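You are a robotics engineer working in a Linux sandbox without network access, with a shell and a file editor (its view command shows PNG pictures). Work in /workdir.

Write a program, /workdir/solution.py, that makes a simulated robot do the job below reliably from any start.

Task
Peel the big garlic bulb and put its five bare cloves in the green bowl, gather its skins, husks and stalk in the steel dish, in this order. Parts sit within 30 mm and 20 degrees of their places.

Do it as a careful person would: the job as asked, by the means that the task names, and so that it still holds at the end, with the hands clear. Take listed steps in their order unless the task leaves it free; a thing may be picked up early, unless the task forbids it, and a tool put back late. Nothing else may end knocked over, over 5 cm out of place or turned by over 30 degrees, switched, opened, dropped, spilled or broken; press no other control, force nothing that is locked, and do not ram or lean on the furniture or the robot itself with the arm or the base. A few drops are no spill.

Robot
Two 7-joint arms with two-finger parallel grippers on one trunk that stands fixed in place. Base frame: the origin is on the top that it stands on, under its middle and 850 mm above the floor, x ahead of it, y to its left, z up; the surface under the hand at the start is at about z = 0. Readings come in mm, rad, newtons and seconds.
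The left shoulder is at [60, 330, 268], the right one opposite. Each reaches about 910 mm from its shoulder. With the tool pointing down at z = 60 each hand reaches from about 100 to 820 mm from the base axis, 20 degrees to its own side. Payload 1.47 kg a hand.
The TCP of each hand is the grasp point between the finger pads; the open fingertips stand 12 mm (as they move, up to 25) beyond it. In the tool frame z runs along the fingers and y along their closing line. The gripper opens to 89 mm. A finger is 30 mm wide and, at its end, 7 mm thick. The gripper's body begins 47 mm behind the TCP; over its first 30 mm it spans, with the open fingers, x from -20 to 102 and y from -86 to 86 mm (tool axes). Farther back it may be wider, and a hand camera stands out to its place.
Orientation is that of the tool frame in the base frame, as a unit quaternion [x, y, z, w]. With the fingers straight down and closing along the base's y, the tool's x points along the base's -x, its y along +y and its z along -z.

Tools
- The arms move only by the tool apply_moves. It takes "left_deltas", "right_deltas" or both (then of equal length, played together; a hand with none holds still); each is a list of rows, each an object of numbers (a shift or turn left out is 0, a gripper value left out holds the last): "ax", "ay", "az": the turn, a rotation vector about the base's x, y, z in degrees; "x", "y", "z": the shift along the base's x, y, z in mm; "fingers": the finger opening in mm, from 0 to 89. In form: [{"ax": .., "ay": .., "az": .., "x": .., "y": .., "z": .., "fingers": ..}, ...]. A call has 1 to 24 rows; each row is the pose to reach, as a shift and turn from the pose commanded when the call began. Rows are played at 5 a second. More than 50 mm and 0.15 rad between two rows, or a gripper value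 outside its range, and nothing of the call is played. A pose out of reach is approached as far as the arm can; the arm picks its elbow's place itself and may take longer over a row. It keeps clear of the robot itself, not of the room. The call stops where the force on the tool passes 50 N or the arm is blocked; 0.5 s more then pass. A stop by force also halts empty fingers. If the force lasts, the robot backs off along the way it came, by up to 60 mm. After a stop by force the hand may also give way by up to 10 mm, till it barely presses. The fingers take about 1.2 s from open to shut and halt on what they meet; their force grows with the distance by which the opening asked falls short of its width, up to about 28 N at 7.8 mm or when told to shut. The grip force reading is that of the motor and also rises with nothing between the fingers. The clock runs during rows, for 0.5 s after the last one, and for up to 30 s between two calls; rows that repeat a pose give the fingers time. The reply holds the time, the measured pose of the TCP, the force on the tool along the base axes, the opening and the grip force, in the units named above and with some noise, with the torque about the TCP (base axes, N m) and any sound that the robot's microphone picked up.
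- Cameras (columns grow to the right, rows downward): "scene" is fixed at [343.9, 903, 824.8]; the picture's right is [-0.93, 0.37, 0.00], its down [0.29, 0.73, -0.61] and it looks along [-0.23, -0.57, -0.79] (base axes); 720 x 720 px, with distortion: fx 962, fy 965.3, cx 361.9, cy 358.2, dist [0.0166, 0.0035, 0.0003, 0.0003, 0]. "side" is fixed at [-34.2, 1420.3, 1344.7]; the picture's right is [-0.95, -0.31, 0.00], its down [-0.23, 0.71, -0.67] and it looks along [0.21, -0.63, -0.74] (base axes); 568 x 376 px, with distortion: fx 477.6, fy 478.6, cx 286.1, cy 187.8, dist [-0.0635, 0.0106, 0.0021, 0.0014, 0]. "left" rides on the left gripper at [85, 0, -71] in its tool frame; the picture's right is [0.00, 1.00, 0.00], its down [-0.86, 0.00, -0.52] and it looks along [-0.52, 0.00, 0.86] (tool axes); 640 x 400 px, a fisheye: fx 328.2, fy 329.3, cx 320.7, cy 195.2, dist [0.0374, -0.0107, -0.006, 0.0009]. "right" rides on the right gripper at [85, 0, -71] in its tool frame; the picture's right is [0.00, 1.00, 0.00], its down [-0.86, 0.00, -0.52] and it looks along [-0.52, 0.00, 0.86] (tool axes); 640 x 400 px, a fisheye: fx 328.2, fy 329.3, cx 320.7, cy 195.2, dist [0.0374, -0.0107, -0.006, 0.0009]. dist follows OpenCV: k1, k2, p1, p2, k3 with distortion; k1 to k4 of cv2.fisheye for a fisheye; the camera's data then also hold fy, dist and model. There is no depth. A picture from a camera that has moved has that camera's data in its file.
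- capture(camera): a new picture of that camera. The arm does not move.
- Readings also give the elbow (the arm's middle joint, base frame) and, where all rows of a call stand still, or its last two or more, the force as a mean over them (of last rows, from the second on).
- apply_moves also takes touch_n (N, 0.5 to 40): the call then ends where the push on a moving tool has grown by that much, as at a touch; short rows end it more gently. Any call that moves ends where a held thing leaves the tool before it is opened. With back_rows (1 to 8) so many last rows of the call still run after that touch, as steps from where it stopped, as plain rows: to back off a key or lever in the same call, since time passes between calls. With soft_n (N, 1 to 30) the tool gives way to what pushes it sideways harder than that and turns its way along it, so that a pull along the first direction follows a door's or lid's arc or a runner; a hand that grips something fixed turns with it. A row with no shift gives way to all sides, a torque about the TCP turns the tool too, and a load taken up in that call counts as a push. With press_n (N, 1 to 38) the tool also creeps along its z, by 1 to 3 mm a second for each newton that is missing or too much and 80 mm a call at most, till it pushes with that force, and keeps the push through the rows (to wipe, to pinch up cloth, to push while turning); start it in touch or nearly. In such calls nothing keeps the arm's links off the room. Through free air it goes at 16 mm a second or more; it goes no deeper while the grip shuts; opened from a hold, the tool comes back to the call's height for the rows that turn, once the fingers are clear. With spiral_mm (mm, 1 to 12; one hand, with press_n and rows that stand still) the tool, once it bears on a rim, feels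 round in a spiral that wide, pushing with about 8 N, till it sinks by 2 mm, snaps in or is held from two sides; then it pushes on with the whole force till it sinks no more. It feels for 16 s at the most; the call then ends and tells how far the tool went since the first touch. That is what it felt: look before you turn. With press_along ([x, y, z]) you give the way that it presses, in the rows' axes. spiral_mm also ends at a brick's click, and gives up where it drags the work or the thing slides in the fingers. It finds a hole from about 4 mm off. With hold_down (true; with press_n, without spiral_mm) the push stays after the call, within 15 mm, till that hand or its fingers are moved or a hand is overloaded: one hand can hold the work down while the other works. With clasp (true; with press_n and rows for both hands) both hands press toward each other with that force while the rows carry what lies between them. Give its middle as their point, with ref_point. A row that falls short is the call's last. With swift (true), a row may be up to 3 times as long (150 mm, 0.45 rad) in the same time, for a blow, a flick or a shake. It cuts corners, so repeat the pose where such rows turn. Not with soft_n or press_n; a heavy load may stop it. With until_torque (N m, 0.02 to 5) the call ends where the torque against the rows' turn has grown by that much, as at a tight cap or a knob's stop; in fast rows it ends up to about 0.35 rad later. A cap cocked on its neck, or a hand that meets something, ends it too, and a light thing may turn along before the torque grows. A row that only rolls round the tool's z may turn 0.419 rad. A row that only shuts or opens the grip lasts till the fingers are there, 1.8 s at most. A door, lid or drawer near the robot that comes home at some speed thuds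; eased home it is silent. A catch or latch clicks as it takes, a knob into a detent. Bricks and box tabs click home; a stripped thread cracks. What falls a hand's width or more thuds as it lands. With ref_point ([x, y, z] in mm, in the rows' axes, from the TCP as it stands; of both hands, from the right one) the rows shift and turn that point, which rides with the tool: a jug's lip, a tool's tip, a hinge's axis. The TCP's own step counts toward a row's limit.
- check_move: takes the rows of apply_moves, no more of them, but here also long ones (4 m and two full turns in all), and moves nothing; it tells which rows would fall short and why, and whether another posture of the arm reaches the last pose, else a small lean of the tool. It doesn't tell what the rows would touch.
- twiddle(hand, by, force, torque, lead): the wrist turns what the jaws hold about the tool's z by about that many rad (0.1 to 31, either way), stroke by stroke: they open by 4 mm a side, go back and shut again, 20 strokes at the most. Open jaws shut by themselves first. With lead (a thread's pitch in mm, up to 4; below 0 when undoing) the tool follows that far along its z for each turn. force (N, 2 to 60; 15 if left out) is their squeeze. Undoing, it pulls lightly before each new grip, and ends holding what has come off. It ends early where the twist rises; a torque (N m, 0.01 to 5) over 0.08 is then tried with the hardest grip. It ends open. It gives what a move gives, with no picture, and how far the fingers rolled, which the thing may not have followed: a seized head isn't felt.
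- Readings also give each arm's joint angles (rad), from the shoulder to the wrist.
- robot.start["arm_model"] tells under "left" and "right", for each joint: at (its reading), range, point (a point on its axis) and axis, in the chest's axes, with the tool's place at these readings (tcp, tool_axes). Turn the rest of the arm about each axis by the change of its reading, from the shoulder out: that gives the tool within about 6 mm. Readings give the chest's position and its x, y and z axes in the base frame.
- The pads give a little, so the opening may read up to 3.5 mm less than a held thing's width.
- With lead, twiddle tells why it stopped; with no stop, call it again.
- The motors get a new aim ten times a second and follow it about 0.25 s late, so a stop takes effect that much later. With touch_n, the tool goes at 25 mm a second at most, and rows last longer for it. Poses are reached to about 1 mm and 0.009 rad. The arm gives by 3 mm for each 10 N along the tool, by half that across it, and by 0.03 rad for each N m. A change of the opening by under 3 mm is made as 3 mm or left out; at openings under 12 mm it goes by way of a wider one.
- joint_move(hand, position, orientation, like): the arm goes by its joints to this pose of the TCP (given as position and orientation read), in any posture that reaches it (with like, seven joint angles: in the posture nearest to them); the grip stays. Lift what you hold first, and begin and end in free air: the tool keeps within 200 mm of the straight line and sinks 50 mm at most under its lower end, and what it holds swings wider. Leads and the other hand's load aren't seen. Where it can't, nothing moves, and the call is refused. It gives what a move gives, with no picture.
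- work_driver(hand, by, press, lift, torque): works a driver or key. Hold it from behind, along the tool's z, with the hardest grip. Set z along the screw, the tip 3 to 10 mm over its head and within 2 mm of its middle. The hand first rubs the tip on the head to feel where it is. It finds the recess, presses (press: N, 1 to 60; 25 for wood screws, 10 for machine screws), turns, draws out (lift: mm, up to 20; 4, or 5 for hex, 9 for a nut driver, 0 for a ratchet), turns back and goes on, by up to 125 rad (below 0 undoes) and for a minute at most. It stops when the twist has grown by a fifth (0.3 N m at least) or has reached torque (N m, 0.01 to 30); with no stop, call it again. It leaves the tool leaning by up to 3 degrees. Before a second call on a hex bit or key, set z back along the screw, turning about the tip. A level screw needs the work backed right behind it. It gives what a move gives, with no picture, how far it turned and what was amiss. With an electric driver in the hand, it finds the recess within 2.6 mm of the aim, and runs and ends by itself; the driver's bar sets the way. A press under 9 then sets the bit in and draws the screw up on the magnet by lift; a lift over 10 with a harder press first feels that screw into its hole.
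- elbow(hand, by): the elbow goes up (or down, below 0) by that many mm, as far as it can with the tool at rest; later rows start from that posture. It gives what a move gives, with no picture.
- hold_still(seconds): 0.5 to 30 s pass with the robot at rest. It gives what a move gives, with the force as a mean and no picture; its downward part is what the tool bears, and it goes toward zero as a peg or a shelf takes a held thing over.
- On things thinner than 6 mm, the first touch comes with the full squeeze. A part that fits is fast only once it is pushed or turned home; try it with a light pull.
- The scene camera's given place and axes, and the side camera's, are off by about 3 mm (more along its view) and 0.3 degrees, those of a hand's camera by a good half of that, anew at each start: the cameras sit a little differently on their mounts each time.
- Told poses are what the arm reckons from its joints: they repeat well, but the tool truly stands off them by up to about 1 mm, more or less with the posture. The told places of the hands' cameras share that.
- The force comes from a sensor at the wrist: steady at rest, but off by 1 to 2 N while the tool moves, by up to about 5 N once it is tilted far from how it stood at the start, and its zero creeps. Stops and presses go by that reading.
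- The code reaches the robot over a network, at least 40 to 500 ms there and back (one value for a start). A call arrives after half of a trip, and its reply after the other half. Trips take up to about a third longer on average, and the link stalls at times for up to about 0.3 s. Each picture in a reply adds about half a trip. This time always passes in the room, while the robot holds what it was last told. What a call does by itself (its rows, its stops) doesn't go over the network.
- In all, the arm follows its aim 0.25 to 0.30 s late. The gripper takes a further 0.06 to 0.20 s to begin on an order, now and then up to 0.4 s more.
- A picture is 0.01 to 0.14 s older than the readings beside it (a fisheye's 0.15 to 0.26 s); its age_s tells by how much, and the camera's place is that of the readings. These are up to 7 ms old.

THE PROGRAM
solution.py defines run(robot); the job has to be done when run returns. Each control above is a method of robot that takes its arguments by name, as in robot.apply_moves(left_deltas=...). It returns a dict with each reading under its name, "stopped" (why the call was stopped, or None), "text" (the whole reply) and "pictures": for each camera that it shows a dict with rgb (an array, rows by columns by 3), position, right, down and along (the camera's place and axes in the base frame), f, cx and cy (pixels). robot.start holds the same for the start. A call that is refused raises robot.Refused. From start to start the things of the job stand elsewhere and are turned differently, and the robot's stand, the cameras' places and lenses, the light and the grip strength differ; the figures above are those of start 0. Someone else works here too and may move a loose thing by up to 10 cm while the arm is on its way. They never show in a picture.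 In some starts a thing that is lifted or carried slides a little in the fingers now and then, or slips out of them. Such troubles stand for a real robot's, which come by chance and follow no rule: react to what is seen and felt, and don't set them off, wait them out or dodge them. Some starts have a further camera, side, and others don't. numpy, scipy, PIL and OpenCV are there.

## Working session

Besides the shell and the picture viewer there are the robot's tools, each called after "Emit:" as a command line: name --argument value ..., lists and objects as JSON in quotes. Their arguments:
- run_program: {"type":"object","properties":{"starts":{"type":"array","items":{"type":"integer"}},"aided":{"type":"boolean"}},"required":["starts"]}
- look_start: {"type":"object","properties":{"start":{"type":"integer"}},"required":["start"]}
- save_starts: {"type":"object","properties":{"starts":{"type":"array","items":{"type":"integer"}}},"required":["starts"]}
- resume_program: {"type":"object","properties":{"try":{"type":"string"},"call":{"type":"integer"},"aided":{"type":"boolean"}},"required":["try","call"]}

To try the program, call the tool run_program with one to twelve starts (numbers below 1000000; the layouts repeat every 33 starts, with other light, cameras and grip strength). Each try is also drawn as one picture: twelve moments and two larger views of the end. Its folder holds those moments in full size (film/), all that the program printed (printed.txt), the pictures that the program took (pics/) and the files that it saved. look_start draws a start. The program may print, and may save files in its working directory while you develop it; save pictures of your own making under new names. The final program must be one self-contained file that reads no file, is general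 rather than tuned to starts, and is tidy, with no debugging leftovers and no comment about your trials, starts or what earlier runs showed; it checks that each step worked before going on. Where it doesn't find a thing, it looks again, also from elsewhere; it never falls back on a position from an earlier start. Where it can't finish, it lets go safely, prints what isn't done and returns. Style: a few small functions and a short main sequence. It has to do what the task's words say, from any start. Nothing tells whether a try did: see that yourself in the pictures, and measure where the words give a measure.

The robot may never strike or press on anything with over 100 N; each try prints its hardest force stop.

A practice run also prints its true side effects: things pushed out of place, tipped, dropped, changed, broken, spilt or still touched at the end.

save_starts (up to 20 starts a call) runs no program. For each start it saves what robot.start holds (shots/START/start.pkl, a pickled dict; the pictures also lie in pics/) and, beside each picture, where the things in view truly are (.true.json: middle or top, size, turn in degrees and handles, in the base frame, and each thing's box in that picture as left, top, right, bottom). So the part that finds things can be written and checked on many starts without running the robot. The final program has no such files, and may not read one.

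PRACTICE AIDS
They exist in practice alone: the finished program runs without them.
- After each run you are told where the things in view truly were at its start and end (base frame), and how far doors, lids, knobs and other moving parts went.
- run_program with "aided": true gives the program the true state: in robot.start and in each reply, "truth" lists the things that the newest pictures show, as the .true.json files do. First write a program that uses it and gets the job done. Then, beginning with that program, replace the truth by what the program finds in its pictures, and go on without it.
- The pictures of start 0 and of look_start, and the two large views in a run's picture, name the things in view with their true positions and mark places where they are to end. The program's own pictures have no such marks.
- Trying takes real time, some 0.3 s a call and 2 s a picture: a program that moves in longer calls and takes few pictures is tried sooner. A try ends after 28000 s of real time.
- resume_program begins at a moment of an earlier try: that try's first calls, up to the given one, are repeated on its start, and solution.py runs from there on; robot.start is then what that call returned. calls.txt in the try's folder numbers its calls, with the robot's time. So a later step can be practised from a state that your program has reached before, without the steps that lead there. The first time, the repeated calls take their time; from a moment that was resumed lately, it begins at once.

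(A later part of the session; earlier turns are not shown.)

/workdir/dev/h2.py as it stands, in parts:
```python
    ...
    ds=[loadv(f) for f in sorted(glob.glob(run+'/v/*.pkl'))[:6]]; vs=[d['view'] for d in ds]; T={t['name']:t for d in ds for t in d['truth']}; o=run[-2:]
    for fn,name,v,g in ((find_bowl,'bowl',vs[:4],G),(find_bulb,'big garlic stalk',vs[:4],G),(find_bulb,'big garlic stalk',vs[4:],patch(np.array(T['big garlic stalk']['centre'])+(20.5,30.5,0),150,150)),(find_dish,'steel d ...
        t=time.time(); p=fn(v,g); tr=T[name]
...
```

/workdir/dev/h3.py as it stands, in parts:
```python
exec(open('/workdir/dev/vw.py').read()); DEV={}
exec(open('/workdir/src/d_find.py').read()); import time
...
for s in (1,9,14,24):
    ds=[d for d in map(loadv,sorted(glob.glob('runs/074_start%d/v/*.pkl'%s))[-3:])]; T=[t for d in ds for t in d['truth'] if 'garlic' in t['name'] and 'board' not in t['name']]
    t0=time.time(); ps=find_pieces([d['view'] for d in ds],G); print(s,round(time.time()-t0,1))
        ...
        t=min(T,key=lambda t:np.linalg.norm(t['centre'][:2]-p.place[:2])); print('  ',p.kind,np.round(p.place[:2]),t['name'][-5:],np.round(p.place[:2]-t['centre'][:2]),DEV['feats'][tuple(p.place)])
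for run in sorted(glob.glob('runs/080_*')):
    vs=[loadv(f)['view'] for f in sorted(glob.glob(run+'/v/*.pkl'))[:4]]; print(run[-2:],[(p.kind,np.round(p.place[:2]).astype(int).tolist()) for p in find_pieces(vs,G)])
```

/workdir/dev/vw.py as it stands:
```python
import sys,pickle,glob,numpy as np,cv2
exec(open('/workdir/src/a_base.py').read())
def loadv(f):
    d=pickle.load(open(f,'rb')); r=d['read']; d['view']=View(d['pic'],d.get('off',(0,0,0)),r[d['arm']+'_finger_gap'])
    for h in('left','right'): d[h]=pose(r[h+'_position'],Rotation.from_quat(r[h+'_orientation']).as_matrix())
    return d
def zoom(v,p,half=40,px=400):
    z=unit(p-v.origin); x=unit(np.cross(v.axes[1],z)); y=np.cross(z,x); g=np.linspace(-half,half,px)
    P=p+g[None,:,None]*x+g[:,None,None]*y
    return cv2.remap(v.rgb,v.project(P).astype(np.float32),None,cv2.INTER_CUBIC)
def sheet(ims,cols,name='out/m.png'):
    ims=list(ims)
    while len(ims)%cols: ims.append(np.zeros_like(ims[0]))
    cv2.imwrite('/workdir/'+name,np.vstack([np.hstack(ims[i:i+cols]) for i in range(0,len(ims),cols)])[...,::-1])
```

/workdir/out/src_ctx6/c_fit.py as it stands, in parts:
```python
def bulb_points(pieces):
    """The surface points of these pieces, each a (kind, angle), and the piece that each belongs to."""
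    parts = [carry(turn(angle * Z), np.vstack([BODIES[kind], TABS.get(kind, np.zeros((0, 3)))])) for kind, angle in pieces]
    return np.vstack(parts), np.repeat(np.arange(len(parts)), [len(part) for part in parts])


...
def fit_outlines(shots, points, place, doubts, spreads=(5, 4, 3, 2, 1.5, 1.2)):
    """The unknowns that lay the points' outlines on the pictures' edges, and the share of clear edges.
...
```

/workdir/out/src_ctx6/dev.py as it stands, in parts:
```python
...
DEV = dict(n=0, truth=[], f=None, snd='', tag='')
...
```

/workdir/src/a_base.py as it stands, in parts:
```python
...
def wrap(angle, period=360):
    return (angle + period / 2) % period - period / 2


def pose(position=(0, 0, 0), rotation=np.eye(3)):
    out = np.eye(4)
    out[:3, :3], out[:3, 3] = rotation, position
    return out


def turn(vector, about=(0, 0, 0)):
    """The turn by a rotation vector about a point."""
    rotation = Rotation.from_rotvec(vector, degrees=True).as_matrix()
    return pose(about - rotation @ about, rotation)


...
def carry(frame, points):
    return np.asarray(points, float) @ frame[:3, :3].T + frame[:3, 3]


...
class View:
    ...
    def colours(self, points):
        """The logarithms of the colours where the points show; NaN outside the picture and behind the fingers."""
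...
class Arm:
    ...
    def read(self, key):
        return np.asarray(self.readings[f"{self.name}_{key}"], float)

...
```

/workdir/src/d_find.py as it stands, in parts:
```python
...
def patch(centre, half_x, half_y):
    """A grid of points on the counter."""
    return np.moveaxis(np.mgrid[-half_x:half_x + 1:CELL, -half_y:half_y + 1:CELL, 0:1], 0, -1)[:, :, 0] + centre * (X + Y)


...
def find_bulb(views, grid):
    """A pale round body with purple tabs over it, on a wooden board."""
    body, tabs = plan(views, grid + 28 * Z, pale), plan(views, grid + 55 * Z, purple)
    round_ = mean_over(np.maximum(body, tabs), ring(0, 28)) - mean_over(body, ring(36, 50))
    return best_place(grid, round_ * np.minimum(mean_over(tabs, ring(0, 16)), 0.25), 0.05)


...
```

```bash
cd /workdir; cat > dev/h4.py <<'E'
exec(open('/workdir/dev/vw.py').read()); DEV={}
for f in ('b_bulb','c_fit','d_find'): exec(open('/workdir/src/%s.py'%f).read())
import time,warnings; warnings.simplefilter('ignore')
ALL=[('stalk',0),('skin',0),('skin',180)]+[('husk',18+72*k) for k in range(5)]
pts,_=bulb_points(ALL)
def tab_angle(shots):
    def score(angle,kind,measure):
        tips=TABS[kind][TABS[kind][:,2]>TABS[kind][:,2].max()-5][::9]
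        P=np.array([carry(turn((angle+a)*Z),tips) for k,a in ALL if k==kind])
        return np.nanmean([measure(v.colours(carry(T,P))) for v,T in shots])
    A=np.arange(0,360,4); s=np.array([score(a,'skin',pale) for a in A]); h=np.array([score(a,'husk',purple) for a in A])
    return A,s,h
for run in sorted(glob.glob('runs/080_*')):
    ds=[loadv(f) for f in sorted(glob.glob(run+'/v/*.pkl'))]; T={t['name']:t for d in ds[:6] for t in d['truth']}['big garlic stalk']; vs=[d['view'] for d in ds[4:6]]
    p=find_bulb(vs,patch(np.array(T['centre'])+(20.5,30.5,0),150,150)); t=time.time()
    body,_=bulb_points([('stalk',0)]); body=np.vstack([body,BODIES['skin'],BODIES['skin']*(-1,-1,1)])
    u,q=fit_outlines([(v,None) for v in vs],body,lambda u,sh:pose([*u,0])@p,np.array([6,6.]),(7,5,3,2,1.5)); p=pose([*u,0])@p
    A,s,h=tab_angle([(v,p) for v in vs]); i=np.argmax(s+h)
    o='%s board %s q%.2f yaw err %d s %.2f-%.2f h %.2f/%.2f %.1fs'%(run[-2:],np.round(p[:2,3]-T['centre'][:2],1),q,wrap(A[i]-T['yaw']),s.min(),s[i],h[i],h[(i+45)%90],time.time()-t)
    cs=[d for d in ds if d['tag']=='calskin']; e=cs[0]['extra']; A,s,h=tab_angle([(d['view'],d[e['holder']]@e['hold']) for d in cs]); i=np.argmax(s+h)
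    print(o,'| hand %d s %.2f-%.2f h %.2f/%.2f'%(wrap(A[i]),s.min(),s[i],h[i],h[(i+45)%90]))
E
python3 dev/h4.py
```

```text
35 board [1.4 0.6] q0.22 yaw err -1 s 0.51-1.00 h 0.73/0.34 0.3s | hand 0 s 0.43-0.78 h 0.70/0.57
36 board [-2.7  0.7] q0.19 yaw err 2 s 0.52-0.98 h 0.68/0.35 0.3s | hand 4 s 0.42-0.74 h 0.52/0.38
39 board [-0.9  1. ] q0.21 yaw err -1 s 0.44-0.97 h 0.79/0.40 0.2s | hand -8 s 0.43-0.60 h 0.45/0.32
43 board [ 1.1 -0.2] q0.28 yaw err 1 s 0.44-1.00 h 0.77/0.38 0.2s | hand 0 s 0.19-0.54 h 0.60/0.53
49 board [3.  1.7] q0.17 yaw err 139 s 0.13-1.00 h 0.84/0.23 0.2s | hand 152 s 0.01-0.05 h 0.00/0.00
50 board [-0.6  1.2] q0.17 yaw err -1 s 0.51-0.99 h 0.74/0.35 0.2s | hand 8 s 0.10-0.37 h 0.60/0.38
52 board [0.9 1.2] q0.26 yaw err 0 s 0.48-0.98 h 0.74/0.31 0.3s | hand 0 s 0.11-0.42 h 0.49/0.37
54 board [1.6 2. ] q0.22 yaw err 1 s 0.39-0.95 h 0.75/0.41 0.3s | hand 0 s 0.30-0.84 h 0.70/0.51
56 board [2.  0.5] q0.17 yaw err -2 s 0.43-0.95 h 0.63/0.34 0.3s | hand 176 s 0.29-0.71 h 0.51/0.49
58 board [0.9 1.3] q0.26 yaw err 0 s 0.42-0.99 h 0.63/0.33 0.2s | hand 24 s 0.24-0.31 h 0.00/0.00
63 board [-0.8  1. ] q0.22 yaw err 0 s 0.43-0.98 h 0.80/0.45 0.2s | hand 0 s 0.30-0.67 h 0.56/0.47
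64 board [2. 3.] q0.19 yaw err -3 s 0.47-0.89 h 0.70/0.34 0.2s | hand 0 s 0.16-0.55 h 0.55/0.28
```

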